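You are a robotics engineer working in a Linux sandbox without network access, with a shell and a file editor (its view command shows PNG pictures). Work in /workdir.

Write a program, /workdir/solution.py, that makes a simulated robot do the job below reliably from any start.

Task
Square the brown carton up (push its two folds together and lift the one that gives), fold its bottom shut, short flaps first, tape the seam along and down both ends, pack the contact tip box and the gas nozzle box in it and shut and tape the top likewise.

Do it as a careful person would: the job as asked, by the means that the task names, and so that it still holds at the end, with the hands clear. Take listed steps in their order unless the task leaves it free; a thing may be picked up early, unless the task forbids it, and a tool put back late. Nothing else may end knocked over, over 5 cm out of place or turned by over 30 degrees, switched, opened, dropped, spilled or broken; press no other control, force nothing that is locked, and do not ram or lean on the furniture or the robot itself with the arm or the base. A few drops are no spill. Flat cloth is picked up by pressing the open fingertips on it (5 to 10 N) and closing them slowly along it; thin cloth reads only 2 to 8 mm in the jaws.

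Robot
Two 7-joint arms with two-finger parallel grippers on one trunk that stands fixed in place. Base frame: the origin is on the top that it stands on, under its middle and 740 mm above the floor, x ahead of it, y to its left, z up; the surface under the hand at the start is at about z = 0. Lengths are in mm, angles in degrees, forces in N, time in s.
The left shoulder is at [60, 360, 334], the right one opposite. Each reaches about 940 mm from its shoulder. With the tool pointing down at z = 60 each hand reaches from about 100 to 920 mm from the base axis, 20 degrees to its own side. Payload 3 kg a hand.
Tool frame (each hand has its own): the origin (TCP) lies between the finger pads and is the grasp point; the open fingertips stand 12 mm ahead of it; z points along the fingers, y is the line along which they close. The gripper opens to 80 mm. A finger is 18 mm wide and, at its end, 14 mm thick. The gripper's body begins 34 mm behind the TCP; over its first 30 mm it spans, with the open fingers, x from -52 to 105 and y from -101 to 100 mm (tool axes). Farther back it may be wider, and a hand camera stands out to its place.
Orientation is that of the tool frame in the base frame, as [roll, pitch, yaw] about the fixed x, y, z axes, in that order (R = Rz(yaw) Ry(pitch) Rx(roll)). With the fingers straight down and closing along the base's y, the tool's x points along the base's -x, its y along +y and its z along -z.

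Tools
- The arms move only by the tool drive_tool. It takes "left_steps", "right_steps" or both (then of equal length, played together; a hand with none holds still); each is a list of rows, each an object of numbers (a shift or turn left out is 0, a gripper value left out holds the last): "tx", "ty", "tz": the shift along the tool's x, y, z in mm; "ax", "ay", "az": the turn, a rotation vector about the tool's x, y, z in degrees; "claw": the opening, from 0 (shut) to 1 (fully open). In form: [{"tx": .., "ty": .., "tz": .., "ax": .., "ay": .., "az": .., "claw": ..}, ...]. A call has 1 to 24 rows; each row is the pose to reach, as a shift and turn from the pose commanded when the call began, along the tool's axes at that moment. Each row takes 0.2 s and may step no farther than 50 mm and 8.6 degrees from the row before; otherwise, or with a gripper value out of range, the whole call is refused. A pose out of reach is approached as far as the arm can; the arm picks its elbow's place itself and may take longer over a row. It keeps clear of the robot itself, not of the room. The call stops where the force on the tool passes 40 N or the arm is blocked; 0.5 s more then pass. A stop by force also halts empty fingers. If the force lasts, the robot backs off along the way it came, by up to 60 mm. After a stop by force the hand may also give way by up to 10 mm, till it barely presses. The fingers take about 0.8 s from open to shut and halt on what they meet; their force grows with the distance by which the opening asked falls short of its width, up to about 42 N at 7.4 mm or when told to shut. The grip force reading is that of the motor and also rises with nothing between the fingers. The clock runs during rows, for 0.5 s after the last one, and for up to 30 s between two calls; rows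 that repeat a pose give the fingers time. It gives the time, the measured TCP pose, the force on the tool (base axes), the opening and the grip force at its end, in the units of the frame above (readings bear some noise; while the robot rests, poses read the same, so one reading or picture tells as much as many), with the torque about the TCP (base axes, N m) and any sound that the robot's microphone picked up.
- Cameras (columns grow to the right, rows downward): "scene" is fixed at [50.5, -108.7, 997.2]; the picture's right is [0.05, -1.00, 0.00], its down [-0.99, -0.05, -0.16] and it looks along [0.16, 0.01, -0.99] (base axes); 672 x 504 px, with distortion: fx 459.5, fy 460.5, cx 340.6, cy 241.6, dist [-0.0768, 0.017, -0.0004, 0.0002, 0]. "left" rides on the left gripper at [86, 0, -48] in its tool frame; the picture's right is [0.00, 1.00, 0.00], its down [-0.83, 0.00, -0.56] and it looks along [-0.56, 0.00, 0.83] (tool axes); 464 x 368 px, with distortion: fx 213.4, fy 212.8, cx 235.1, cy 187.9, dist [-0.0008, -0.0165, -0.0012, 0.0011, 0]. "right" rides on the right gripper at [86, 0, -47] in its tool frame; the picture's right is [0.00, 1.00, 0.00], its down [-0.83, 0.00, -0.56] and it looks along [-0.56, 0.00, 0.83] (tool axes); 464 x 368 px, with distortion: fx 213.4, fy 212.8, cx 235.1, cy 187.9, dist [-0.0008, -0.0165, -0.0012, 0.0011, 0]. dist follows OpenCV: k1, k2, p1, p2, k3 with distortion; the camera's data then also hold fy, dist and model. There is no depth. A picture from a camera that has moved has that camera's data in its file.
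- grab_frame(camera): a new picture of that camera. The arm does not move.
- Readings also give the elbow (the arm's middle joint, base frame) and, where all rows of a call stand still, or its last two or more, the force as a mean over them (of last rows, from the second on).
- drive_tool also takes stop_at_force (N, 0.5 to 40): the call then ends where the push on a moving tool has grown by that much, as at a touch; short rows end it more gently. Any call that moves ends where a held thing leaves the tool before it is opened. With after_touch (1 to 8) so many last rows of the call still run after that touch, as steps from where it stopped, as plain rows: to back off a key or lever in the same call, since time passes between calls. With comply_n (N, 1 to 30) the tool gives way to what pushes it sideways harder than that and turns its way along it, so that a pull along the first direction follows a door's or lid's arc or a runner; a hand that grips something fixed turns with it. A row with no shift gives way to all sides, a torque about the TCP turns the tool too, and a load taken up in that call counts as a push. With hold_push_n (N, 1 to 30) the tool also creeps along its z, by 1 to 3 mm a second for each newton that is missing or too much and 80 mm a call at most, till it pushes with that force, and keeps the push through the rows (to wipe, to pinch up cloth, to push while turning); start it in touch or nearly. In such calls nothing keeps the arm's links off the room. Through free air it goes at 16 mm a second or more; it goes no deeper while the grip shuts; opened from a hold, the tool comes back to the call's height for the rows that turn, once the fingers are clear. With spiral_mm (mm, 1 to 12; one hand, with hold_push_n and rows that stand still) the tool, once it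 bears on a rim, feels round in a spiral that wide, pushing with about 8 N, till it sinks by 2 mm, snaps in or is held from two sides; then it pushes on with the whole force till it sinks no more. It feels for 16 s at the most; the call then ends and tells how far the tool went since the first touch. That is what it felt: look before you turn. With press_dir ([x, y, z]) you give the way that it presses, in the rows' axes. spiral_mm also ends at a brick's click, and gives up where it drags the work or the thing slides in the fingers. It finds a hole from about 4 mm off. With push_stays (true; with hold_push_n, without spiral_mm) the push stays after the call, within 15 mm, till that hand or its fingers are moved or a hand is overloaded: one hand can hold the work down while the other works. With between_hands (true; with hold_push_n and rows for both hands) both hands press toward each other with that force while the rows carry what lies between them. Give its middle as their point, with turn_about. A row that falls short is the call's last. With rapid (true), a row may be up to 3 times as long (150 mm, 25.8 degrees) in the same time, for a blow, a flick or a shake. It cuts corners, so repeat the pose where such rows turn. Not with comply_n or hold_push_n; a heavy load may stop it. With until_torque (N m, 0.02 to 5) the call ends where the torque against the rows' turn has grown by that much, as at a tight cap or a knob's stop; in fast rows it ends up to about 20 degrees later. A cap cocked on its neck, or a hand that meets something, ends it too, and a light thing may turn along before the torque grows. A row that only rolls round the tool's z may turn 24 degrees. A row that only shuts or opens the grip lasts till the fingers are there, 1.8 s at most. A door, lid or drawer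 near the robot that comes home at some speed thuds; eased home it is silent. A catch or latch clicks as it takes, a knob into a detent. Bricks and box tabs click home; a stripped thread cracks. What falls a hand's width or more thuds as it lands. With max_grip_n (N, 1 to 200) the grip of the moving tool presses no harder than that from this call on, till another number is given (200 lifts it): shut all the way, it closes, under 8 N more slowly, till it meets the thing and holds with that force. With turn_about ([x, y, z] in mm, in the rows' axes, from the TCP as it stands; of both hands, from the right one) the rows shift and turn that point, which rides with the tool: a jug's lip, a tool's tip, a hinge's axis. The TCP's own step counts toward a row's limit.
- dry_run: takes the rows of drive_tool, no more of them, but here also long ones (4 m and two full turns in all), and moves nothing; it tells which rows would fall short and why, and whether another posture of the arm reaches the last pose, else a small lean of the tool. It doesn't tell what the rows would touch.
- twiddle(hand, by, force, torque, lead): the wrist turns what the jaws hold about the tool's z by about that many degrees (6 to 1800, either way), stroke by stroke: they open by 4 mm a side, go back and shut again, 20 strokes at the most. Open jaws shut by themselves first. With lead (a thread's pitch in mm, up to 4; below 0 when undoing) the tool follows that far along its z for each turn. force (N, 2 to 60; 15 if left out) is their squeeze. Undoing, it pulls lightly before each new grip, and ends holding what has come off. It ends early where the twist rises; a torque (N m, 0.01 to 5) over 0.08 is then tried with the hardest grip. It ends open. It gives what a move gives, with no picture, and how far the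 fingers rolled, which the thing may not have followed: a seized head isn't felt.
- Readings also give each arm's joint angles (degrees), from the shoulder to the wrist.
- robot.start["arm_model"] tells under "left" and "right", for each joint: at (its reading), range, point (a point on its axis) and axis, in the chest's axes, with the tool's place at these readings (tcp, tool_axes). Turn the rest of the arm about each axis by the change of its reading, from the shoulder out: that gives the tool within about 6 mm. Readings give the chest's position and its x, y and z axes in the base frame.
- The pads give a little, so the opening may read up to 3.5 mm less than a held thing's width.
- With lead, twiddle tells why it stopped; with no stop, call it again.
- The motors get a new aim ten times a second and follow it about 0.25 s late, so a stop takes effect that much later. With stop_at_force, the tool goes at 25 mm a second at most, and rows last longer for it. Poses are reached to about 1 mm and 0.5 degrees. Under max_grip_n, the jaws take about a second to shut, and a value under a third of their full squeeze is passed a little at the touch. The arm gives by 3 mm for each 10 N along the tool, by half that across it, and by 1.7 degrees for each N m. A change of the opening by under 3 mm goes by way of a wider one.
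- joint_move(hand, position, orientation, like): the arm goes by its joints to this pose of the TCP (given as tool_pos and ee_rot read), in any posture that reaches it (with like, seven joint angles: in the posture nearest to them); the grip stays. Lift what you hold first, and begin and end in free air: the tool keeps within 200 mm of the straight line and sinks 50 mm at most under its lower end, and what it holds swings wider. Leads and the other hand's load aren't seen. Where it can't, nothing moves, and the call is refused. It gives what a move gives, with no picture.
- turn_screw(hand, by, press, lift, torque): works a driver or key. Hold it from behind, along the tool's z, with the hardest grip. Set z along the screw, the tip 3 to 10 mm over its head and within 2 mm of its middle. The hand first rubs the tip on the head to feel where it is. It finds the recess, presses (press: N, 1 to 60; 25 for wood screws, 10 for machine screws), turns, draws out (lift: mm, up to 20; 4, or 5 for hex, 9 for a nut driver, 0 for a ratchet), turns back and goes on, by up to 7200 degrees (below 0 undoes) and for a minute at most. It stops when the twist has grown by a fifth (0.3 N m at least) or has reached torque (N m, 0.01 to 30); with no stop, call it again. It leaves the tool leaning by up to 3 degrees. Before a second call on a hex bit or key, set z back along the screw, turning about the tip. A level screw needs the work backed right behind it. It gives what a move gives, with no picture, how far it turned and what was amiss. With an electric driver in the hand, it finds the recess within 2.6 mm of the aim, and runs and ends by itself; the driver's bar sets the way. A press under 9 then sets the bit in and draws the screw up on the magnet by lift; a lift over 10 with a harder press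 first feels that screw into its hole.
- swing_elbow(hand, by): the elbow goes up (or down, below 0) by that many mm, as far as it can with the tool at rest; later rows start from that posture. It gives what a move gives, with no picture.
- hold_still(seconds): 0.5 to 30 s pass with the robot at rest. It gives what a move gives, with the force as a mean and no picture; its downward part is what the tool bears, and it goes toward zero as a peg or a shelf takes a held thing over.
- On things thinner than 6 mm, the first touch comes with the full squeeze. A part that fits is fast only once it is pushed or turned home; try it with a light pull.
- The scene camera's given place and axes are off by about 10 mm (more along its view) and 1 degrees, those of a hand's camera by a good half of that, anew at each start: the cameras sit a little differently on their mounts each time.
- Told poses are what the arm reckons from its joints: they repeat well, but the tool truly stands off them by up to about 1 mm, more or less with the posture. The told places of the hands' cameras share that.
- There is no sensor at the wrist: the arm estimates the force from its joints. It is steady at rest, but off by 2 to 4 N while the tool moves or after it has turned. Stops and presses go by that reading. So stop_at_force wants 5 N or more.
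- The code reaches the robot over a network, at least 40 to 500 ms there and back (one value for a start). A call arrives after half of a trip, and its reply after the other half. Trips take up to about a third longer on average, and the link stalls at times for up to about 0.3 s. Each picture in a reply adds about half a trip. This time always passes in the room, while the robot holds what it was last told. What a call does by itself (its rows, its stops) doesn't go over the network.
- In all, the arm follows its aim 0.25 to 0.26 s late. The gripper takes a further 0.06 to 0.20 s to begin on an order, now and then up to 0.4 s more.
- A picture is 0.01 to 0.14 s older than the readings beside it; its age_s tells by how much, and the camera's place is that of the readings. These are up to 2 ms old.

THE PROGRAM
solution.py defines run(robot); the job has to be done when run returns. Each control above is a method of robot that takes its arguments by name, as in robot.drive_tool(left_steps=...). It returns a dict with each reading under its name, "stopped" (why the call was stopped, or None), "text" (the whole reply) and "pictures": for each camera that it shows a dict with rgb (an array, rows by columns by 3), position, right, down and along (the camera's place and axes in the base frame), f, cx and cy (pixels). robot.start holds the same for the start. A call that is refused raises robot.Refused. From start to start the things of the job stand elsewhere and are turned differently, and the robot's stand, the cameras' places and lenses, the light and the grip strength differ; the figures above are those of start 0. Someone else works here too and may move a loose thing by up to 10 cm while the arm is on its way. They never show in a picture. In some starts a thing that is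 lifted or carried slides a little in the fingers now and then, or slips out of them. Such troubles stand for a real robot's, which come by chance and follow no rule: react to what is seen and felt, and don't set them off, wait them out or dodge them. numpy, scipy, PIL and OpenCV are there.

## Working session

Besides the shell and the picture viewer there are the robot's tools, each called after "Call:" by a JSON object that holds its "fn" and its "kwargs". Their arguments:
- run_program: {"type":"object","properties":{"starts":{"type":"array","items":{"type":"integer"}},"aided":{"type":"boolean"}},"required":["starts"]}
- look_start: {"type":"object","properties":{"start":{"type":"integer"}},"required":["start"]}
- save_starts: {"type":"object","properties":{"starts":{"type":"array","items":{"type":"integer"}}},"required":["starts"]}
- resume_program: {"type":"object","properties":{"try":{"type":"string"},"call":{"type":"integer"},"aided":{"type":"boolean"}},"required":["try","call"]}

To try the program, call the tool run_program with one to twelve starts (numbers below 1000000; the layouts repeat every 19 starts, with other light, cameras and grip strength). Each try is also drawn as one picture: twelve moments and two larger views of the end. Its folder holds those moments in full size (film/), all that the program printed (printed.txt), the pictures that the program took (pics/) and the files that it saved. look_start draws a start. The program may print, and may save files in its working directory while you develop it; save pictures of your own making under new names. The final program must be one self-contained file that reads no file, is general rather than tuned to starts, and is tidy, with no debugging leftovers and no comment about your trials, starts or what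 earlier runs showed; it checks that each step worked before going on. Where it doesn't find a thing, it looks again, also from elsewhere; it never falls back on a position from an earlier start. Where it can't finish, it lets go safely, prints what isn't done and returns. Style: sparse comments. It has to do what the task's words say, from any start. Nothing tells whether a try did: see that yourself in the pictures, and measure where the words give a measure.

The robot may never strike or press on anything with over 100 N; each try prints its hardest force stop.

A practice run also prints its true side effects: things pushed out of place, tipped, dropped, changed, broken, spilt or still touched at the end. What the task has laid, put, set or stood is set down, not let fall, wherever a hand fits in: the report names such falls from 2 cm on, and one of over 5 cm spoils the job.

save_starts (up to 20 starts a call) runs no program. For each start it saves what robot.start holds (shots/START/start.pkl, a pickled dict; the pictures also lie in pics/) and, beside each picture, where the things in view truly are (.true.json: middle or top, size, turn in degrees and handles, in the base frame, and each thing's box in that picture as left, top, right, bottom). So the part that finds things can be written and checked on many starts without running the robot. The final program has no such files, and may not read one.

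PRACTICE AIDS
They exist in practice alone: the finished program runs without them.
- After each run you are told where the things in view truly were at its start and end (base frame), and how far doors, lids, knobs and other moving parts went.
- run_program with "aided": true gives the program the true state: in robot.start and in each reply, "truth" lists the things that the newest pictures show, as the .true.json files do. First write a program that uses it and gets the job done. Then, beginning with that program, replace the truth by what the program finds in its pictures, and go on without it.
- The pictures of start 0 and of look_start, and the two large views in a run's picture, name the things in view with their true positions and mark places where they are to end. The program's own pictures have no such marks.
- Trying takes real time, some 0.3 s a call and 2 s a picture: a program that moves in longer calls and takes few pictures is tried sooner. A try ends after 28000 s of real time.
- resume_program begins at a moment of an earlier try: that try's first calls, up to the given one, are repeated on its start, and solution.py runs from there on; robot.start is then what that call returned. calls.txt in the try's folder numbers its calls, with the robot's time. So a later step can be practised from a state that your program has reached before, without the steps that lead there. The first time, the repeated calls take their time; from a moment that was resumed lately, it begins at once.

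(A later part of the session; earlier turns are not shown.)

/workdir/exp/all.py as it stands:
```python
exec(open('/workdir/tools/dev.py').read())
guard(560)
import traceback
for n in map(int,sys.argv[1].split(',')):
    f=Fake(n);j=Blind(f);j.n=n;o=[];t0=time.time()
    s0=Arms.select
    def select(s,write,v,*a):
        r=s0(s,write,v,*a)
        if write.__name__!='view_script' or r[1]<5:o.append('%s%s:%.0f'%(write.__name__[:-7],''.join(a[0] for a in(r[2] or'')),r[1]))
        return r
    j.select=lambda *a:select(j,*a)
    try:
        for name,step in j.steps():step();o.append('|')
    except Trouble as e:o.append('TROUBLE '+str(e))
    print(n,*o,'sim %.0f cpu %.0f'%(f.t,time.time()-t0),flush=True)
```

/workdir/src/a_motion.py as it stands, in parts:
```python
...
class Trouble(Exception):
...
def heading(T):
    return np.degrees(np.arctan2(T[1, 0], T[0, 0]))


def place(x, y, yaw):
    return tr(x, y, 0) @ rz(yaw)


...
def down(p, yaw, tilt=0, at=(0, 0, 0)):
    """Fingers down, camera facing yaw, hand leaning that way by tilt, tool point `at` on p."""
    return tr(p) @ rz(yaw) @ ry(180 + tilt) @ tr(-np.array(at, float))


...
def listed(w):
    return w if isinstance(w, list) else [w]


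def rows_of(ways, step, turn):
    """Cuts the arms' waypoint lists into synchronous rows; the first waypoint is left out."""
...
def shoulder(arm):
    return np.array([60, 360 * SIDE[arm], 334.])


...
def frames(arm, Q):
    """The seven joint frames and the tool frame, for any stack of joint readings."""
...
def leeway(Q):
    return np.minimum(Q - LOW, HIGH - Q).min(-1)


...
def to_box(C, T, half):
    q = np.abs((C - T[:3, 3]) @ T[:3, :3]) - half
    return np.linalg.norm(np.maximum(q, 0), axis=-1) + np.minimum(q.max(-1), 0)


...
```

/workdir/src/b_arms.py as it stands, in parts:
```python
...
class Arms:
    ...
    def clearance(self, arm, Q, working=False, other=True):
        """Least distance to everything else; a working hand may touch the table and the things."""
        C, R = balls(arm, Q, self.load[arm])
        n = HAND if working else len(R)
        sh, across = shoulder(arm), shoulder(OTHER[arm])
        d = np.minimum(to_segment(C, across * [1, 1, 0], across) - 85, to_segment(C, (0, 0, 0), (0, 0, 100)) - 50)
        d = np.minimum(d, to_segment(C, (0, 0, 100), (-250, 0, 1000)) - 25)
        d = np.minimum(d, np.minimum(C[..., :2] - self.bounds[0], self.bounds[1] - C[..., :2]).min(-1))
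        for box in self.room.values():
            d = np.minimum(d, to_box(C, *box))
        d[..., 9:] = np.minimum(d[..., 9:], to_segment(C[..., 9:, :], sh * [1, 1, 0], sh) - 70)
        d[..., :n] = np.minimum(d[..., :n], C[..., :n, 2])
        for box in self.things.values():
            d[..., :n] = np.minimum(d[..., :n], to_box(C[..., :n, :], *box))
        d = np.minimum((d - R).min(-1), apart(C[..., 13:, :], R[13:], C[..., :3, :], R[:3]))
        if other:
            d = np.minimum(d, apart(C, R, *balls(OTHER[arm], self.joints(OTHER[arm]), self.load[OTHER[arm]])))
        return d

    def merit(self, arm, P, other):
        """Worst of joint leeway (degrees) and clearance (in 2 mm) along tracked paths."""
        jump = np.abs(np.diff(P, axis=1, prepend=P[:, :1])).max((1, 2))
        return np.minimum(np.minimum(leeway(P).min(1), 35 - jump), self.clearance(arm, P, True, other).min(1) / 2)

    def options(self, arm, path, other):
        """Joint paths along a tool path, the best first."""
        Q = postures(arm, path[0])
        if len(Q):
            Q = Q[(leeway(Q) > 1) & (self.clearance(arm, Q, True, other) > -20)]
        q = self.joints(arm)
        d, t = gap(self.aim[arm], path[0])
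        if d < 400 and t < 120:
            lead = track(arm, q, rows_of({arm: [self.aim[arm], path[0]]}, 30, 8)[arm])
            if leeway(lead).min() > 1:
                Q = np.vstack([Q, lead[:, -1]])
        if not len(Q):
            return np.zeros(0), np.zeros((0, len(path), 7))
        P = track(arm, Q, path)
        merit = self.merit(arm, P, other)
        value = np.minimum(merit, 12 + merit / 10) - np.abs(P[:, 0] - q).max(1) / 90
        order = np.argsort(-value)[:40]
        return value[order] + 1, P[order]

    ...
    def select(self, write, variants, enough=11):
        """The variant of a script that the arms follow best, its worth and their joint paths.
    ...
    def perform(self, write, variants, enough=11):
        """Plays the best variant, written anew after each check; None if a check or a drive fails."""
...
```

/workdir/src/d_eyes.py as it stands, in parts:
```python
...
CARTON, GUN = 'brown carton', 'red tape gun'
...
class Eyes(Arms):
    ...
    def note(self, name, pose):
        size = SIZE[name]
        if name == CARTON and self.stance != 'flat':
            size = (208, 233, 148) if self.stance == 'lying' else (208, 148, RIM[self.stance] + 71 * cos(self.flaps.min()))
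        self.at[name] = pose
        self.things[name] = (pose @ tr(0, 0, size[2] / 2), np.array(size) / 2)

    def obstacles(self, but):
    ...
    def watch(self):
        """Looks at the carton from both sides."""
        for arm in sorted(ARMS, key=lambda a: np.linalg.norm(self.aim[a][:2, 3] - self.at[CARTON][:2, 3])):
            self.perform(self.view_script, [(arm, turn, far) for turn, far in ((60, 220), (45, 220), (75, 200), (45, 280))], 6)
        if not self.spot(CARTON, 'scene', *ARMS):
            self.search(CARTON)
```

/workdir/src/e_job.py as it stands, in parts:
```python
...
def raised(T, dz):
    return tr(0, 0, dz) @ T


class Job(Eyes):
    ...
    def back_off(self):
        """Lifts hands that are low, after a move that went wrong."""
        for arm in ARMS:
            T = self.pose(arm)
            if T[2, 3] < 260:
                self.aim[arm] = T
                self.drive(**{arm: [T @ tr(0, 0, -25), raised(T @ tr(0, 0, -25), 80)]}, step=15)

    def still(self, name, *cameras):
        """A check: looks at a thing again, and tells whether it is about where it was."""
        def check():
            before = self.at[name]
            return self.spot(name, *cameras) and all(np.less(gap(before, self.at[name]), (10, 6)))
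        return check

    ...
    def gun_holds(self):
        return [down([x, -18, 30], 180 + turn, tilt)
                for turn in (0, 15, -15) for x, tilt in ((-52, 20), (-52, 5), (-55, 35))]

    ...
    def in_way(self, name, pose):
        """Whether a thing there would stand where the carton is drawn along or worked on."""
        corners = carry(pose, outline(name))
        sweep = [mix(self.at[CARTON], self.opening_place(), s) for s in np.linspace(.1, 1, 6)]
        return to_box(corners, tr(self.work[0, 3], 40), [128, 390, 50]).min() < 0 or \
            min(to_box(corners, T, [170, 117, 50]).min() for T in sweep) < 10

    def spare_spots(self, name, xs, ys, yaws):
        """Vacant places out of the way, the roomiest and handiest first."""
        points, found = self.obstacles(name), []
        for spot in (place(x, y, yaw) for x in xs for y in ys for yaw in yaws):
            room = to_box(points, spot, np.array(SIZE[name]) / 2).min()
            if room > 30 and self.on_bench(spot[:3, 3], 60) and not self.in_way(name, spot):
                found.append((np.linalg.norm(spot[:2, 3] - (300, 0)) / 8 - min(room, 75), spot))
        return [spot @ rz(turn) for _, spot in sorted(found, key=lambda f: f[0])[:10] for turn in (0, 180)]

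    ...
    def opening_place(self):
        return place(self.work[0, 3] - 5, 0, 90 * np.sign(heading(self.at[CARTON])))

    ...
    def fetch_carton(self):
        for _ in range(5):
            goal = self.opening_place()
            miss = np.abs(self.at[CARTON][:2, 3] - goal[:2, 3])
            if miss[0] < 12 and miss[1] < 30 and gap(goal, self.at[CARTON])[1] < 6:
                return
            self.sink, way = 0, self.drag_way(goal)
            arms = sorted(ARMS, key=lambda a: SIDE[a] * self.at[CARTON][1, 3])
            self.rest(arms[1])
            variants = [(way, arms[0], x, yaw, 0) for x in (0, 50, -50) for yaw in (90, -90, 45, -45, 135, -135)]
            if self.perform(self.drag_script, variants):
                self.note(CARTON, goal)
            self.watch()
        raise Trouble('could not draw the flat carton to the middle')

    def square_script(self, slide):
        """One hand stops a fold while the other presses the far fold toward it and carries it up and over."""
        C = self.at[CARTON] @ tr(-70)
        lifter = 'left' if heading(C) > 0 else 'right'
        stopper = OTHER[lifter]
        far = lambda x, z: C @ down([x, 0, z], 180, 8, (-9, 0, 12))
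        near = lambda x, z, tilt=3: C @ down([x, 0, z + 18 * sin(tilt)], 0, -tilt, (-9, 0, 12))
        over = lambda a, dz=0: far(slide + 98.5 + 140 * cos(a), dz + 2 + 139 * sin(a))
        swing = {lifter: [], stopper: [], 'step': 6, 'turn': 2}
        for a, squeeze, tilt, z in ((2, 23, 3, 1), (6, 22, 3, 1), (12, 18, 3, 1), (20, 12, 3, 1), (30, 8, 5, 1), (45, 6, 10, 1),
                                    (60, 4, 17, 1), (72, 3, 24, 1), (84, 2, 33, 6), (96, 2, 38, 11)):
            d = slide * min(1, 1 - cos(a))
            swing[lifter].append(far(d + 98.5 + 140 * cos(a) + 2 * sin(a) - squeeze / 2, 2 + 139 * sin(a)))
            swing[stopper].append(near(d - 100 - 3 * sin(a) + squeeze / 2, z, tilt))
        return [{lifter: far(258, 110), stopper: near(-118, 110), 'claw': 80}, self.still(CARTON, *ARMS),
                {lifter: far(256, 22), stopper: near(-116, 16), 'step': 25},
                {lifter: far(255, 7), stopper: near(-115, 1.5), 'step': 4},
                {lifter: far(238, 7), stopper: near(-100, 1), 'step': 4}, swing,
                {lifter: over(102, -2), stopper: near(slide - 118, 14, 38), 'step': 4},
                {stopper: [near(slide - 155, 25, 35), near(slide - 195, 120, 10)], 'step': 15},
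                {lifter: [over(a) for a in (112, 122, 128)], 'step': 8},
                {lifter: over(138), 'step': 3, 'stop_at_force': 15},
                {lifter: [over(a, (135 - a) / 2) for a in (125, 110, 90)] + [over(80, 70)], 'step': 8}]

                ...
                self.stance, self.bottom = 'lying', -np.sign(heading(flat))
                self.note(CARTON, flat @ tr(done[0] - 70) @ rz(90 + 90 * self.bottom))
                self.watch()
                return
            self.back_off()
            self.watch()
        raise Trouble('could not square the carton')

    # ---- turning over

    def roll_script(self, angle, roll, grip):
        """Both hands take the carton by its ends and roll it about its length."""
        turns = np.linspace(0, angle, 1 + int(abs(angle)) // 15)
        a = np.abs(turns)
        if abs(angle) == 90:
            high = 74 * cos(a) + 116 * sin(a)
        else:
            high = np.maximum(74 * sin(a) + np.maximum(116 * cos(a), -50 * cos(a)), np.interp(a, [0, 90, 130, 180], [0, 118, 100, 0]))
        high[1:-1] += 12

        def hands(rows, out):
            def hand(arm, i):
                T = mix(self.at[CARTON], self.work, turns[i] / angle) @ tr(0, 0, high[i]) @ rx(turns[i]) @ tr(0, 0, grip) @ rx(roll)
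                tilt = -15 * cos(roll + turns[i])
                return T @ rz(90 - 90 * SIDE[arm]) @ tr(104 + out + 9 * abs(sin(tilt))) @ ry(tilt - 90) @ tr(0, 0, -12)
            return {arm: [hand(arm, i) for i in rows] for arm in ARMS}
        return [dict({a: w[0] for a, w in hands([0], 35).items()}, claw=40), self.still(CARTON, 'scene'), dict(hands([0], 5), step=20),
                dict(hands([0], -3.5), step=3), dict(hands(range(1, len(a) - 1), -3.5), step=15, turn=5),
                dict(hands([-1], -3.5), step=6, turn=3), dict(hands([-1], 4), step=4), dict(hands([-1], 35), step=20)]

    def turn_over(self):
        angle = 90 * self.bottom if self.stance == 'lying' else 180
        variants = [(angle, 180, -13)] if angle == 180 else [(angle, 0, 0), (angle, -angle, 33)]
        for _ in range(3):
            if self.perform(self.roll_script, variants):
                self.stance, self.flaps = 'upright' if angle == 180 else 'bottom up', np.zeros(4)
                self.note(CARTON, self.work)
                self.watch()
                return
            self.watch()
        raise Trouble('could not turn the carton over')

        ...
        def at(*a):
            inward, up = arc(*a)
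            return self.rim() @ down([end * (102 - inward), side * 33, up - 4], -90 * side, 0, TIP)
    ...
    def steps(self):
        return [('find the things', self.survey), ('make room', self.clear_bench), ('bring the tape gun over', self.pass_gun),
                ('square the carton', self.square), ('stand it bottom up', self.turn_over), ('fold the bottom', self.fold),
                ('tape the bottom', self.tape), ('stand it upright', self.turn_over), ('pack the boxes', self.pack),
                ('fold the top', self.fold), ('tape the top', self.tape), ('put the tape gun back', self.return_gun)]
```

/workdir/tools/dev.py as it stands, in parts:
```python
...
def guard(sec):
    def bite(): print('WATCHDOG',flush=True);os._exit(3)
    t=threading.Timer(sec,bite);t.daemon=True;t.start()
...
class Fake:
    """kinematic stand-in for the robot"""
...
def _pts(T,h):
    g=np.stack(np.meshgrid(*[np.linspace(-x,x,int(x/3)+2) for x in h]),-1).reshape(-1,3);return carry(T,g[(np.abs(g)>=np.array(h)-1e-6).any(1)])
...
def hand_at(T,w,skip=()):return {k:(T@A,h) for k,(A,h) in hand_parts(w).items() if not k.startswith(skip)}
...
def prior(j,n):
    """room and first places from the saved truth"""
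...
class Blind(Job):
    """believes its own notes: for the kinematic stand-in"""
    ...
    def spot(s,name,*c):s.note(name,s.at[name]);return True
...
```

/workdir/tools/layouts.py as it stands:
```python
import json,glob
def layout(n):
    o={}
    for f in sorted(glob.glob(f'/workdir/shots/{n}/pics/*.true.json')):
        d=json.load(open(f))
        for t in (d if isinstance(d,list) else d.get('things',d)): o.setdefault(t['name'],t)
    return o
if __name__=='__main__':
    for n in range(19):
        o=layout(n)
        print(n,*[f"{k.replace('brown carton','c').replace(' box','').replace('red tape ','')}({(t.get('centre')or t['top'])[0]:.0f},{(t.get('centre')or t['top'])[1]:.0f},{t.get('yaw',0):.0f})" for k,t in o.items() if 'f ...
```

```bash
cd /workdir; cat > exp/s5.py <<'E'
exec(open('/workdir/tools/dev.py').read())
guard(560)
f=Fake(7);j=Blind(f);prior(j,7);j.things={}
sg=int(sys.argv[1])
for x in(290,305,325):
  for dyaw in(-12,0,12):
    o=[]
    for y in(-40,0,40):
      for slide in(80,120):
        j.at[CARTON]=place(x,y*sg,sg*(90+dyaw))
        S=j.square_script(slide);v=[]
        for arm in ARMS[::sg]:
            w=[T for st in S if not callable(st) and arm in st for T in listed(st[arm])]
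            val,P=j.options(arm,rows_of({arm:w[:1]+w},30,9)[arm],False)
            m=j.merit(arm,P,False);k=m.argmax();L=np.minimum(P[k]-LOW,HIGH-P[k]);i,jj=np.unravel_index(L.argmin(),L.shape)
            v.append('%.0f'%m[k]+('j%d@%.1f'%(jj+1,i/len(L)) if L.min()<m[k]+.1 else 'c'))
        o.append(f'({y},{slide}) '+'/'.join(v))
    print(x,dyaw,*o,flush=True)
E
export OMP_NUM_THREADS=1; (python3 exp/s5.py 1 > /tmp/l.txt 2>&1 & python3 exp/s5.py -1 > /tmp/r.txt 2>&1; wait); cat /tmp/l.txt; tail -4 /tmp/r.txt
```

```text
290 -12 (-40,80) 17j4@0.0/-28j4@1.0 (-40,120) 17j4@0.0/-31c (0,80) 11j4@0.0/-15j5@0.8 (0,120) 11j4@0.0/-10j5@0.7 (40,80) 7j4@0.0/-1j4@1.0 (40,120) 7j4@0.0/2j4@0.0
290 0 (-40,80) 12j4@0.0/3j5@0.8 (-40,120) 12j4@0.0/3j5@1.0 (0,80) 7j4@0.0/2j5@1.0 (0,120) 7j4@0.0/3j4@0.0 (40,80) 1j4@0.0/4j4@1.0 (40,120) 1j4@0.0/7j4@0.0
290 12 (-40,80) 8j4@0.0/6j4@1.0 (-40,120) 8j4@0.0/6j4@0.0 (0,80) 3j4@0.0/6j4@1.0 (0,120) 3j4@0.0/8j4@1.0 (40,80) -16j6@0.7/9j4@1.0 (40,120) -15j6@1.0/12j4@0.0
305 -12 (-40,80) 18j4@0.0/-9j5@0.8 (-40,120) 18j4@0.0/-4j5@0.7 (0,80) 14j4@0.0/-12j5@0.8 (0,120) 14j4@0.0/-7j5@0.7 (40,80) 10j4@0.0/-1j4@1.0 (40,120) 10j4@0.0/4j4@0.0
305 0 (-40,80) 14j4@0.0/3j5@1.0 (-40,120) 14j4@0.0/2j5@1.0 (0,80) 9j4@0.0/2j4@1.0 (0,120) 9c/5j4@0.0 (40,80) 4j4@0.0/5j4@1.0 (40,120) 4j4@0.0/9j4@0.0
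305 12 (-40,80) 10j4@0.0/8j4@1.0 (-40,120) 10j4@0.0/8j4@0.0 (0,80) 4j4@0.0/10j4@1.0 (0,120) 4j4@0.0/11j4@0.0 (40,80) -15j6@1.0/13j4@1.0 (40,120) -14j6@1.0/15j4@0.0
325 -12 (-40,80) 21j4@0.0/-8j5@0.8 (-40,120) 21j4@0.0/-4j5@0.7 (0,80) 17j4@0.0/-1j4@1.0 (0,120) 17j4@0.0/2j4@0.0 (40,80) 13j4@0.0/3j4@1.0 (40,120) 13j4@0.0/6j4@0.0
325 0 (-40,80) 15j4@0.0/3j4@1.0 (-40,120) 15j4@0.0/5j4@0.0 (0,80) 11j4@0.0/6j4@1.0 (0,120) 11j4@0.0/6j4@1.0 (40,80) 7j4@0.0/10j2@0.7 (40,120) 7j4@0.0/7c
325 12 (-40,80) 12j4@0.0/11j4@1.0 (-40,120) 12j4@0.0/12j4@0.0 (0,80) 7j4@0.0/13j4@1.0 (0,120) 7j4@0.0/15j4@0.0 (40,80) 2j4@0.0/16j4@1.0 (40,120) 2j4@0.0/18j4@0.0
305 12 (-40,80) 10j4@0.0/8j4@1.0 (-40,120) 10j4@0.0/8j4@0.0 (0,80) 5j4@0.0/10j4@1.0 (0,120) 5j4@0.0/11j4@0.0 (40,80) -15j6@1.0/13j4@1.0 (40,120) -14j6@1.0/15j4@0.0
325 -12 (-40,80) 21j4@0.0/-8j5@0.8 (-40,120) 21j4@0.0/-4j5@0.7 (0,80) 17j4@0.0/-1j4@1.0 (0,120) 17j4@0.0/2j4@0.0 (40,80) 13j4@0.0/3j4@1.0 (40,120) 13j4@0.0/6j4@0.0
325 0 (-40,80) 15j4@0.0/3j4@1.0 (-40,120) 15j4@0.0/5j4@0.0 (0,80) 12j4@0.0/6j4@1.0 (0,120) 12j4@0.0/6j4@1.0 (40,80) 9j4@0.0/5c (40,120) 9j4@0.0/7c
325 12 (-40,80) 12j4@0.0/10j4@1.0 (-40,120) 12j4@0.0/11j4@1.0 (0,80) 7j4@0.0/13j4@1.0 (0,120) 7j4@0.0/14j4@1.0 (40,80) 3j4@0.0/16j4@1.0 (40,120) 3j4@0.0/18j4@0.0
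```

```bash
cd /workdir; python3 - <<'E'
s=open('/workdir/src/e_job.py').read()
def rep(a,b):
    global s
    assert a in s,a
    s=s.replace(a,b)
rep("to_box(corners, tr(self.work[0, 3], 40), [128, 390, 50]).min() < 0","to_box(corners, tr(290, 40), [140, 390, 50]).min() < 0")
rep("""                found.append((np.linalg.norm(spot[:2, 3] - (300, 0)) / 8 - min(room, 75), spot))""",
"""                awkward = min(abs(np.linalg.norm(spot[:2, 3] - shoulder(a)[:2]) - 500) for a in ARMS)
                found.append((max(awkward, 120) / 3 - min(room, 75), spot))""")
rep("""        return place(self.work[0, 3] - 5, 0, 90 * np.sign(heading(self.at[CARTON])))""",
"""        side = np.sign(heading(self.at[CARTON]))
        return place(min(297, self.edge - 65), -25 * side, 99 * side)""")
rep("for x in (0, 50, -50) for yaw in (90","for x in (0, 50, -50, 100, -100) for yaw in (90")
rep("""for turn in (0, 15, -15) for x, tilt in ((-52, 20), (-52, 5), (-55, 35))]""","""for turn in (0, 12, -12, 24, -24) for x, tilt in ((-52, 20), (-52, 5), (-55, 35), (-55, 48))]""")
rep("def roll_script(self, angle, roll, grip):","def roll_script(self, angle, grip, roll, lean):")
rep("""                T = mix(self.at[CARTON], self.work, turns[i] / angle) @ tr(0, 0, high[i]) @ rx(turns[i]) @ tr(0, 0, grip) @ rx(roll)
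                tilt = -15 * cos(roll + turns[i])
""","""                s = turns[i] / angle
                T = tr(30 * sin(180 * s), 0, high[i]) @ mix(self.at[CARTON], self.work, s) @ rx(turns[i]) @ tr(0, 0, grip) @ rx(roll)
                tilt = -15 * cos(roll + turns[i]) - lean * sin(roll + turns[i])
""")
rep("""        variants = [(angle, 180, -13)] if angle == 180 else [(angle, 0, 0), (angle, -angle, 33)]
""","""        grip, rolls = {-90: (10, (-30, -15)), 90: (20, (-120, -135)), 180: (-13, (-150, -165, -180))}[angle]
        variants = [(angle, grip, roll, lean) for roll in rolls for lean in (15, 25)]
""")
rep("""('make room', self.clear_bench), ('bring the tape gun over', self.pass_gun),""","""('bring the tape gun over', self.pass_gun), ('make room', self.clear_bench),""")
open('/workdir/src/e_job.py','w').write(s)
s=open('/workdir/src/b_arms.py').read()
rep("""        merit = self.merit(arm, P, other)
""","""        miss = np.abs(frames(arm, P)[..., 7, :3, 3] - np.array(path)[:, :3, 3]).max((1, 2))
        merit = np.where(miss < 3, self.merit(arm, P, other), -50)
""")
open('/workdir/src/b_arms.py','w').write(s)
E
cat > exp/all.sh <<'E'
export OMP_NUM_THREADS=1; cd /workdir; (python3 exp/all.py $1 > /tmp/l.txt 2>&1 & python3 exp/all.py $2 > /tmp/r.txt 2>&1; wait); cat /tmp/l.txt /tmp/r.txt | sed 's/first_long/fl/g;s/second_long/sl/g;s/short/s/g'; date
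E
bash exp/all.sh 0,1,2,4,6,8 16,7,12,13,17,11
```

```text
0 | pickr:-1 TROUBLE no free way for the right arm sim 6 cpu 5
1 | | pickl:15 putl:4 | dragr:15 squarelr:7 | rolllr:-3 TROUBLE the arms cannot follow the planned move sim 105 cpu 2
2 | pickr:9 putr:14 | pickl:16 putl:14 pickr:16 putr:12 | dragl:13 squarelr:8 | rolllr:0 | sl:12 sr:12 fllr:15 slr:14 | pickl:16 tapelr:12 putl:16 | rolllr:9 | pickr:11 packr:15 pickl:15 packl:13 | sr:11 sr:12 fllr:14 slr:14 | pickl:16 tapelr:15 putl:16 | pickr:14 putr:9 | sim 757 cpu 24
4 | | pickl:15 putl:13 | dragr:13 squarelr:7 | rolllr:-3 TROUBLE the arms cannot follow the planned move sim 102 cpu 2
6 | pickr:9 putr:14 | pickl:15 putl:15 pickr:1 putr:14 | dragl:12 squarelr:7 | rolllr:0 | sl:12 sr:12 fllr:15 slr:14 | pickl:16 tapelr:12 putl:16 | rolllr:9 | pickr:8 packr:15 pickl:15 packl:13 | sr:11 sr:12 fllr:14 slr:14 | pickl:16 tapelr:4 putl:16 | pickr:14 putr:6 | sim 764 cpu 28
8 | pickr:5 putr:13 | pickr:16 putr:12 pickr:14 putr:11 | dragl:12 squarelr:8 | rolllr:0 | sl:12 sr:12 fllr:15 slr:14 | pickl:16 tapelr:12 putl:16 | rolllr:10 | pickr:11 packr:15 pickr:14 packr:15 | sr:11 sr:12 fllr:14 slr:14 | pickl:16 tapelr:14 putl:15 | pickr:11 putr:5 | sim 774 cpu 25
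16 | pickr:11 putr:13 | pickr:15 putr:7 pickr:14 putr:11 | dragl:13 squarelr:8 | rolllr:0 | sl:12 sr:12 fllr:15 slr:14 | pickl:16 tapelr:12 putl:15 | rolllr:9 | pickr:12 packr:15 pickr:6 packr:16 | sr:11 sr:12 fllr:14 slr:14 | pickl:16 tapelr:10 putl:16 | pickr:14 putr:7 | sim 756 cpu 26
7 | | pickl:14 putl:14 pickl:2 putl:13 | dragr:15 squarelr:8 | rolllr:-5 TROUBLE the arms cannot follow the planned move sim 129 cpu 3
12 | | pickr:14 putr:11 pickl:11 putl:15 | dragr:15 squarelr:8 | rolllr:-5 TROUBLE the arms cannot follow the planned move sim 130 cpu 3
13 | | pickl:16 putl:12 pickr:15 putr:11 | dragr:13 squarelr:8 | rolllr:0 | sl:11 sr:12 fllr:15 slr:14 | pickl:15 tapelr:12 putl:14 | rolllr:3 | pickl:12 packl:14 pickr:12 packr:15 | sr:11 sr:12 fllr:14 slr:14 | pickl:15 tapelr:15 putl:14 | | sim 672 cpu 16
17 | | pickr:15 putr:3 pickr:11 putr:11 | dragr:14 squarelr:8 | rolllr:-5 TROUBLE the arms cannot follow the planned move sim 118 cpu 3
11 | | pickl:15 putl:13 pickl:16 putl:3 | dragr:15 squarelr:8 | rolllr:-5 TROUBLE the arms cannot follow the planned move sim 128 cpu 4
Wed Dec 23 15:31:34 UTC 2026
```

```bash
cd /workdir; cat > exp/s6.py <<'E'
exec(open('/workdir/tools/dev.py').read())
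guard(560)
f=Fake(7);j=Blind(f);prior(j,7);j.things={}
sg=int(sys.argv[1]);angle=-90*sg
def m(S):
    v=[]
    for arm in ARMS:
        w=[T for st in S if not callable(st) and arm in st for T in listed(st[arm])]
        val,P=j.options(arm,rows_of({arm:w[:1]+w},30,9)[arm],False)
        if not len(P):v.append((-99,''));continue
        m=j.merit(arm,P,False);k=m.argmax();L=np.minimum(P[k]-LOW,HIGH-P[k]);i,jj=np.unravel_index(L.argmin(),L.shape)
        v.append((m[k],'%.0f'%m[k]+('j%d@%.1f'%(jj+1,i/len(L)) if L.min()<m[k]+.1 else 'c')))
    return min(x[0] for x in v),'/'.join(x[1] for x in v)
for wx in (300,273):
 j.work=place(wx,80,90)
 for x,y,yaw in((289,24*sg,90+9*sg),(295,24*sg,90),(295,50*sg,90),(295,0,90),(295,24*sg,84),(295,24*sg,96)):
    j.at[CARTON]=place(x,y,yaw);o=[]
    for roll in((-45,-30,-15,0,150,180) if sg>0 else(-180,-150,-135,-120,-105,-30)):
        for lean in(15,25,35):
            o.append((*m(j.roll_script(angle,15,roll,lean)),roll,lean))
    print(wx,(x,y,yaw),*[x[1:] for x in sorted(o,reverse=True)[:4]],flush=True)
E
export OMP_NUM_THREADS=1; (python3 exp/s6.py 1 > /tmp/l.txt 2>&1 & python3 exp/s6.py -1 > /tmp/r.txt 2>&1; wait); cat /tmp/l.txt /tmp/r.txt
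```

```text
300 (289, 24, 99) ('9c/9c', -45, 25) ('4c/12c', -30, 35) ('-0c/20j4@0.1', -30, 25) ('-2c/-2c', -45, 35)
300 (295, 24, 90) ('14j4@0.0/15j4@0.0', -30, 25) ('13j4@0.1/15j4@0.9', -45, 15) ('12c/12c', -30, 35) ('11j4@0.0/12j4@0.0', -15, 35)
300 (295, 50, 90) ('14j4@0.1/15j4@0.0', -30, 25) ('12c/12c', -30, 35) ('12j4@0.8/15j4@0.9', -45, 15) ('11j4@0.1/14j4@0.0', -15, 35)
300 (295, 0, 90) ('14j4@0.0/14j4@0.0', -30, 25) ('13j4@0.8/15j4@0.0', -45, 15) ('12c/12c', -30, 35) ('11j4@0.0/11j4@0.0', -30, 15)
300 (295, 24, 84) ('12c/12c', -30, 35) ('13j4@0.8/11j4@0.0', -45, 15) ('18j4@0.8/10j4@0.0', -30, 25) ('9c/9c', -45, 25)
300 (295, 24, 96) ('12c/12c', -30, 35) ('10j4@0.0/15j4@0.9', -45, 15) ('9c/9c', -45, 25) ('7j4@0.0/17j4@0.0', -15, 35)
273 (289, 24, 99) ('8j4@0.8/9c', -45, 25) ('4c/12c', -30, 35) ('-0c/16j4@0.9', -30, 25) ('-2c/-2c', -45, 35)
273 (295, 24, 90) ('13j4@0.1/15j4@0.0', -30, 25) ('12c/12c', -30, 35) ('11j4@0.0/12j4@0.0', -15, 35) ('10j4@0.0/11j4@0.0', -15, 25)
273 (295, 50, 90) ('14j4@0.1/15j4@0.0', -30, 25) ('12c/12c', -30, 35) ('11j4@0.1/14j4@0.0', -15, 35) ('11j4@0.8/12j4@0.0', -30, 15)
273 (295, 0, 90) ('13j4@0.8/14j4@0.0', -30, 25) ('12c/12c', -30, 35) ('11j4@0.0/12j4@0.0', -15, 35) ('11j4@0.8/11j4@0.0', -30, 15)
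273 (295, 24, 84) ('12c/12c', -30, 35) ('16j4@0.8/10j4@0.0', -30, 25) ('9j4@0.8/9c', -45, 25) ('16j4@0.1/9j4@0.0', -15, 35)
273 (295, 24, 96) ('12c/12c', -30, 35) ('9c/9c', -45, 25) ('8j4@0.8/11j4@0.9', -45, 15) ('7j4@0.0/17j4@0.0', -15, 35)
300 (289, -24, 81) ('18j4@0.8/16j4@0.0', -120, 35) ('14j4@0.8/12j4@0.0', -120, 25) ('11j4@0.8/15j4@0.9', -105, 35) ('11j4@0.8/10j4@0.0', -120, 15)
300 (295, -24, 90) ('18j4@0.8/19j4@0.9', -120, 35) ('17j4@0.0/17j4@0.0', -135, 25) ('14j4@0.8/15j4@0.0', -135, 15) ('14j4@0.8/17j4@0.9', -120, 25)
300 (295, -50, 90) ('17j4@0.8/19j4@0.9', -120, 35) ('18j4@0.0/17j4@0.1', -135, 25) ('15j4@0.8/15j4@0.0', -135, 15) ('14j4@0.8/17j4@0.9', -120, 25)
300 (295, 0, 90) ('18j4@0.8/19j4@0.9', -120, 35) ('16j4@0.0/16j4@0.0', -135, 25) ('14j4@0.8/17j4@0.9', -120, 25) ('14j4@0.8/15j4@0.0', -135, 15)
300 (295, -24, 84) ('18j4@0.8/18j4@0.9', -120, 35) ('14j4@0.8/15j4@0.9', -120, 25) ('12c/12j4@0.0', -135, 35) ('11j4@0.8/16j4@0.9', -105, 35)
300 (295, -24, 96) ('18j4@0.8/19j4@0.9', -120, 35) ('13j4@0.8/17j4@0.9', -120, 25) ('12c/12c', -135, 35) ('11j4@0.8/16j4@0.9', -105, 35)
273 (289, -24, 81) ('15j4@0.8/14j4@0.0', -120, 35) ('11j4@0.8/12j4@0.9', -120, 25) ('12c/8j4@0.0', -135, 35) ('8j4@0.8/13j4@0.9', -105, 35)
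273 (295, -24, 90) ('17j4@0.8/16j4@0.9', -135, 25) ('15j4@0.8/16j4@0.9', -120, 35) ('12c/12c', -135, 35) ('12j4@0.0/12j4@0.0', -150, 15)
273 (295, -50, 90) ('17j4@0.8/16j4@0.9', -135, 25) ('14j4@0.8/16j4@0.9', -120, 35) ('13j4@0.0/12j4@0.1', -150, 15) ('12c/12c', -135, 35)
273 (295, 0, 90) ('16j4@0.1/16j4@0.0', -135, 25) ('14j4@0.8/16j4@0.9', -120, 35) ('12c/12c', -135, 35) ('12j4@0.0/12j4@0.0', -150, 25)
273 (295, -24, 84) ('15j4@0.8/15j4@0.0', -120, 35) ('12c/12j4@0.0', -135, 35) ('16j4@0.8/11j4@0.0', -135, 25) ('11j4@0.8/13j4@0.0', -120, 25)
273 (295, -24, 96) ('15j4@0.8/16j4@0.9', -120, 35) ('12c/12c', -135, 35) ('11j4@0.0/17j4@0.9', -135, 25) ('10j4@0.0/14j4@0.9', -135, 15)
```

```bash
cd /workdir; python3 - <<'E'
s=open('/workdir/src/e_job.py').read()
def rep(a,b):
    global s
    assert a in s,a
    s=s.replace(a,b)
a=s.index("    def square_script(");b=s.index("    # ---- turning over")
s=s[:a]+'''    def square_script(self, tube):
        """One hand stops a fold while the other presses the far fold toward it and carries it up and over."""
        flat = self.at[CARTON] @ tr(-70)
        lifter = 'left' if heading(flat) > 0 else 'right'
        stopper = OTHER[lifter]
        far = lambda C, x, z: C @ down([x, 0, z], 180, 8, (-9, 0, 12))
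        near = lambda C, x, z, tilt=3: C @ down([x, 0, z + 18 * sin(tilt)], 0, -tilt, (-9, 0, 12))
        over = lambda a, dz=0: far(tube, 98.5 + 140 * cos(a), dz + 2 + 139 * sin(a))
        swing = {lifter: [], stopper: [], 'step': 6, 'turn': 2}
        for a, squeeze, tilt, z in ((2, 23, 3, 1), (6, 22, 3, 1), (12, 18, 3, 1), (20, 12, 3, 1), (30, 8, 5, 1), (45, 6, 10, 1),
                                    (60, 4, 17, 1), (72, 3, 24, 1), (84, 2, 33, 6), (96, 2, 38, 11)):
            C = mix(flat, tube, min(1, 1 - cos(a)))
            swing[lifter].append(far(C, 98.5 + 140 * cos(a) + 2 * sin(a) - squeeze / 2, 2 + 139 * sin(a)))
            swing[stopper].append(near(C, squeeze / 2 - 100 - 3 * sin(a), z, tilt))
        return [{lifter: far(flat, 258, 100), stopper: near(flat, -118, 100), 'claw': 80}, self.still(CARTON, *ARMS),
                {lifter: far(flat, 256, 22), stopper: near(flat, -116, 16), 'step': 25},
                {lifter: far(flat, 255, 7), stopper: near(flat, -115, 1.5), 'step': 4},
                {lifter: far(flat, 238, 7), stopper: near(flat, -100, 1), 'step': 4}, swing,
                {lifter: over(102, -2), stopper: near(tube, -118, 14, 38), 'step': 4},
                {stopper: [near(tube, -155, 25, 35), near(tube, -185, 90, 25)], 'step': 15},
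                {lifter: [over(a) for a in (112, 122, 128)], 'step': 8},
                {lifter: over(138), 'step': 3, 'stop_at_force': 15},
                {lifter: [over(a, (135 - a) / 2) for a in (125, 110, 90)] + [over(85, 60)], 'step': 8}]

    def square(self):
        for _ in range(4):
            self.fetch_carton()
            side = np.sign(heading(self.at[CARTON]))
            x = self.opening_place()[0, 3]
            done = self.perform(self.square_script, [(place(x, y * side, 90 * side),) for y in (45, 25)])
            if done:
                self.stance, self.bottom = 'lying', -side
                self.note(CARTON, place(*done[0][:2, 3], 90))
                self.watch()
                return
            self.back_off()
            self.watch()
        raise Trouble('could not square the carton')

'''+s[b:]
rep("(-30, -15)), 90: (20, (-120, -135))","(-30, -45)), 90: (20, (-135, -120))")
open('/workdir/src/e_job.py','w').write(s)
E
cat > exp/s7.py <<'E'
exec(open('/workdir/tools/dev.py').read())
guard(560)
f=Fake(0);j=Blind(f);prior(j,0)
# roll: fine clearance of hands to carton and table
for angle,grip,rolls in((-90,10,(-30,-45)),(90,20,(-135,-120)),(180,-13,(-150,-165,-180))):
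  j.at[CARTON]=j.work
  for roll in rolls:
    for lean in(15,25):
        S=j.roll_script(angle,grip,roll,lean);w=S[3]['left']+S[4]['left']+S[5]['left'];r=S[3]['right']+S[4]['right']+S[5]['right']
        lo=[min(_pts(*b)[:,2].min() for b in hand_at(T,40).values()) for T in w]
        wall=[min(_pts(*b)[:,1].min() for k,b in hand_at(T,40,('pad','fin')).items())-184 for T in w]
        print(angle,roll,lean,'table %.0f'%min(lo),np.argmin(lo),'wall %.0f'%min(wall),np.argmin(wall),len(w))
for name in(GUN,):
  for h,(turn,x,tilt) in zip(j.gun_holds(),[(t,x,k) for t in (0,12,-12,24,-24) for x,k in ((-52, 20), (-52, 5), (-55, 35), (-55, 48))]):
    v,w,P=j.select(j.pick_script,[(GUN,'right',h,55)])
    if P:p=P['right'];print(turn,x,tilt,'%.0f'%w,p[0].round(),'m%.0f'%leeway(p).min(),'c%.0f'%j.clearance('right',p,True).min(),'c0 %.0f'%j.clearance('right',p[0]))
E
python3 exp/s7.py; bash exp/all.sh 1,2 7,17
```

```text
-90 -30 15 table 8 0 wall 32 6 7
-90 -30 25 table -1 0 wall 23 6 7
-90 -45 15 table -9 0 wall 31 6 7
-90 -45 25 table -19 0 wall 23 5 7
90 -135 15 table 20 0 wall 31 0 7
90 -135 25 table 13 6 wall 23 1 7
90 -120 15 table 4 0 wall 32 0 7
90 -120 25 table 8 0 wall 23 0 7
180 -150 15 table -1 5 wall 18 12 13
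180 -150 25 table -5 5 wall 9 12 13
180 -165 15 table 9 5 wall 22 12 13
180 -165 25 table 9 5 wall 17 12 13
180 -180 15 table 11 5 wall 28 12 13
180 -180 25 table 6 8 wall 23 4 13
0 -52 5 -5 [-139.  -12.   36.  173. -145.  -21. -128.] m1 c-10 c0 -10
0 -55 35 -12 [ -31.  -50. -100.  165.  141.  -30.  -80.] m3 c-23 c0 -18
12 -52 20 -7 [-18. -40. -81. 170. 135. -28. -56.] m1 c-14 c0 -11
12 -52 5 -7 [-118.   -8.   21.  169. -157.  -20. -122.] m5 c-12 c0 -12
12 -55 35 -8 [ -16.  -42. -110.  158.  156.  -32. -104.] m1 c-14 c0 4
12 -55 48 -7 [-21.  91. -78. 170.  87. 135. -20.] m-6 c-12 c0 15
-12 -52 5 -2 [-127.  -11.   26.  173. -149.  -19. -110.] m1 c-2 c0 -2
24 -52 20 -4 [-11. -40. -86. 167. 137. -32. -68.] m1 c-7 c0 5
24 -52 5 -6 [-112.   -6.   17.  168. -161.  -21. -128.] m1 c-11 c0 -9
24 -55 48 -1 [-19.  93. -79. 164.  82. 134. -26.] m-1 c3 c0 12
-24 -52 5 -51 [-31. -16. -40. 173. 155. -18. -14.] m-19 c10 c0 10
1 | | pickl:15 putl:4 | dragr:15 squarelr:6 | rolllr:7 | sr:11 sr:12 fllr:15 slr:14 | pickl:2 tapelr:15 putl:6 | rolllr:5 | pickr:13 packr:15 pickl:-2 TROUBLE the arms cannot follow the planned move sim 422 cpu 14
2 | pickr:9 putr:14 | pickl:16 putl:14 pickr:16 putr:12 | dragl:13 squarelr:7 | rolllr:-8 TROUBLE the arms cannot follow the planned move sim 167 cpu 5
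7 | | pickl:14 putl:14 pickl:2 putl:13 | dragr:15 squarelr:7 | rolllr:-1 TROUBLE the arms cannot follow the planned move sim 128 cpu 4
17 | | pickr:15 putr:3 pickr:11 putr:11 | dragr:14 squarelr:7 | rolllr:-4 TROUBLE the arms cannot follow the planned move sim 118 cpu 2
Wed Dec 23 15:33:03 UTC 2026
```

```bash
cd /workdir; sed -i 's/{-90: (10, (-30, -45)), 90: (20, (-135, -120)), 180: (-13, (-150, -165, -180))}/{-90: (26, (-30, -20)), 90: (20, (-135, -125)), 180: (-13, (-165, -180))}/' src/e_job.py; cat > exp/s7.py <<'E'
exec(open('/workdir/tools/dev.py').read())
guard(560)
f=Fake(7);j=Blind(f);j.n=7
for name,step in j.steps()[:4]:step()
print(j.at[CARTON][:3,3],heading(j.at[CARTON]),j.bottom,j.things.keys())
for v in[(-90,26,-30,15),(-90,26,-30,25)]:
    S=j.roll_script(*v)
    for arm in ARMS:
        w=[T for st in S if not callable(st) and arm in st for T in listed(st[arm])]
        val,P=j.options(arm,rows_of({arm:w[:1]+w},30,9)[arm],False)
        print(arm,val[:3],j.merit(arm,P,False)[:3],leeway(P).min(1)[:3],P[0,0])
    print(j.select(j.roll_script,[v])[1])
E
python3 exp/s7.py
```

```text
[297.  45.   0.] 89.99999999999999 -1.0 dict_keys(['brown carton', 'red tape gun', 'contact tip box', 'gas nozzle box'])
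left [6.1 5.8 5.8] [6.2 6.2 6.2] [9.3 9.3 7.8] [ 118.9  -32.2 -135.8  164.7   73.4   61.8  -32. ]
right [10.8 10.6  9.6] [11.2 11.3 11.2] [11.2 11.3 11.2] [-71.1  67.1  62.1 162.7  79.1  25.5 -38. ]
6.828206930458679
left [-2.  -2.1 -2.3] [-2.1 -2.1 -2.1] [10.4 12.3 13.1] [ 106.5  -45.  -130.4  163.    59.9   53.8  -26. ]
right [12.9 12.8 12.2] [14.  14.  12.5] [14.  14.  12.5] [-56.2  50.3  53.1 160.   82.9  49.6 -38. ]
-1.9100477106468934
```

```bash
cd /workdir; python3 - <<'E'
def rep(a,b):
    global s
    assert a in s,a
    s=s.replace(a,b)
s=open('/workdir/src/e_job.py').read()
rep("{-90: (26, (-30, -20)), 90: (20, (-135, -125))","{-90: (40, (-30, -20)), 90: (35, (-135, -125))")
open('/workdir/src/e_job.py','w').write(s)
s=open('/workdir/src/b_arms.py').read()
rep("for box in self.things.values():","for box in sum(self.things.values(), []):")
open('/workdir/src/b_arms.py','w').write(s)
s=open('/workdir/src/d_eyes.py').read()
rep("""        self.things[name] = (pose @ tr(0, 0, size[2] / 2), np.array(size) / 2)
""","""        parts = GUN_PARTS if name == GUN else [(0, 0, *size)]
        self.things[name] = [(pose @ tr(x, y, size[2] / 2), np.array(size) / 2) for x, y, *size in parts]
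""")
rep("RIM = {","GUN_PARTS = [(33, 7, 106, 106, 56), (-88, -18, 130, 24, 44), (115, -35, 80, 56, 54)]\nRIM = {")
open('/workdir/src/d_eyes.py','w').write(s)
E
cat > exp/s7.py <<'E'
exec(open('/workdir/tools/dev.py').read())
guard(560)
n=int(sys.argv[1]);f=Fake(n);j=Blind(f);prior(j,n)
arm='right' if j.at[GUN][1,3]<0 else 'left'
o=[]
ang=np.arange(0,360,10)
for x in(-52,-68,-85):
 for side in(180,0):
  for tilt in(-35,-25,-15,-5,5,15,25,35,48):
   for turn in(0,-12,12,-24,24):
    for roll in(0,10,-10):
     h=tr(x,-18,30)@rx(roll)@down([0,0,0],side+turn,tilt)
     H=hand_at(h,55,('link','wrist'));p=np.vstack([_pts(*b) for k,b in H.items()])
     rr=np.hypot(p[:,0]-33,p[:,1]-7);c=np.maximum(rr-55,p[:,2]-np.where(rr<16,58,54)).min()
     c=min(c,p[:,2].min(),to_box(p,tr(-93,-18,29),np.array([60,11,15])).min()+3)
     if c<3:continue
     T=j.at[GUN]@h;w=[T@tr(0,0,-50),T,raised(T,50)]
     val,P=j.options(arm,rows_of({arm:w[:1]+w},30,9)[arm],False)
     if len(P):
        m=j.merit(arm,P,False);k=m.argmax();o.append((round(m[k],1),x,side,tilt,turn,roll,round(c),P[k,0].round().astype(int).tolist()))
for x in sorted(o,reverse=True)[:22]:print(n,x)
E
export OMP_NUM_THREADS=1; (python3 exp/s7.py 0 > /tmp/l.txt 2>&1 & python3 exp/s7.py 8 > /tmp/r.txt 2>&1; wait); cat /tmp/l.txt; head -12 /tmp/r.txt
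```

```text
0 (np.float64(10.2), -52, 0, 15, -12, 0, 3, [-2, 23, -66, 160, -153, -23, 106])
0 (np.float64(9.2), -68, 0, 15, -24, 0, 3, [-82, 13, 24, 161, 150, -24, -176])
0 (np.float64(8.3), -68, 180, -5, -24, 10, 5, [-41, 17, -48, 159, -155, -25, -80])
0 (np.float64(8.3), -68, 0, 5, -24, 10, 10, [139, -17, 132, 159, -155, -25, 100])
0 (np.float64(8.1), -52, 180, -5, -12, 10, 6, [-33, 17, -52, 159, -151, -25, -92])
0 (np.float64(8.1), -52, 0, 5, -12, 10, 9, [-33, 17, -52, 159, -151, -25, 88])
0 (np.float64(7.6), -68, 180, 5, -24, 10, 11, [-152, 15, 68, 164, 155, -19, -26])
0 (np.float64(7.5), -68, 0, -5, -24, 10, 11, [-78, 8, -24, 164, -156, -19, 88])
0 (np.float64(7.4), -85, 180, -5, -24, 10, 9, [-41, 17, -53, 160, -154, -24, -86])
0 (np.float64(7.4), -85, 0, 5, -24, 10, 10, [-41, 17, -53, 160, -154, -24, 94])
0 (np.float64(7.1), -85, 180, -15, -24, 0, 4, [-76, 12, 14, 162, 152, -22, -2])
0 (np.float64(7.1), -85, 0, 15, -24, 0, 9, [-76, 12, 14, 162, 152, -22, -182])
0 (np.float64(6.6), -52, 180, 5, -12, 10, 11, [-73, 9, -26, 163, -152, -20, -104])
0 (np.float64(6.6), -52, 0, -5, -12, 10, 11, [-73, 9, -26, 163, -152, -20, 76])
0 (np.float64(5.9), -68, 180, -5, -12, 10, 6, [155, -22, 113, 162, -140, -27, -110])
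0 (np.float64(5.9), -68, 0, 5, -12, 10, 10, [155, -22, 113, 162, -140, -27, 70])
0 (np.float64(5.4), -52, 180, 15, -24, 10, 3, [6, -19, -99, 167, 158, -13, -38])
0 (np.float64(5.3), -52, 0, -15, -24, 10, 3, [-151, 9, 36, 168, -151, -14, 70])
0 (np.float64(5.3), -68, 0, 15, -12, 0, 3, [-70, 12, 16, 163, 149, -22, -182])
0 (np.float64(5.1), -52, 180, -5, 0, 10, 8, [-18, 23, -70, 162, -136, -27, -122])
0 (np.float64(5.1), -52, 0, 5, 0, 10, 10, [-18, 23, -70, 162, -136, -27, 58])
0 (np.float64(4.4), -85, 0, 15, -12, 10, 5, [156, -26, 123, 156, -154, -29, 94])
8 (np.float64(11.5), -52, 180, 15, 24, 0, 13, [-110, 12, 1, 159, -151, -22, -164])
8 (np.float64(11.5), -52, 0, -15, 24, 0, 13, [-110, 12, 1, 159, -151, -22, 16])
8 (np.float64(11.5), -68, 180, 25, 24, -10, 7, [-1, -33, -109, 160, 150, -22, -110])
8 (np.float64(11.5), -68, 0, -25, 24, -10, 9, [-1, -33, -109, 160, 150, -22, 70])
8 (np.float64(11.4), -85, 0, 15, 24, 10, 4, [-7, 24, -74, 162, -149, -20, 40])
8 (np.float64(11.3), -52, 180, 15, -24, 10, 3, [-122, 11, 11, 161, -152, -19, -116])
8 (np.float64(11.3), -52, 0, 15, -12, 0, 3, [-55, 12, 2, 160, 150, -22, -194])
8 (np.float64(11.3), -52, 0, -15, -24, 10, 3, [-122, 11, 11, 161, -152, -19, 64])
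8 (np.float64(11.2), -85, 180, 15, 12, 0, 16, [-121, 12, 1, 160, -150, -21, -164])
8 (np.float64(11.2), -85, 0, -15, 12, 0, 16, [-121, 12, 1, 160, -150, -21, 16])
8 (np.float64(10.9), -52, 180, 25, 24, -10, 7, [-151, 18, 27, 161, -151, -20, -182])
8 (np.float64(10.9), -52, 0, -25, 24, -10, 9, [-151, 18, 27, 161, -151, -20, -2])
```

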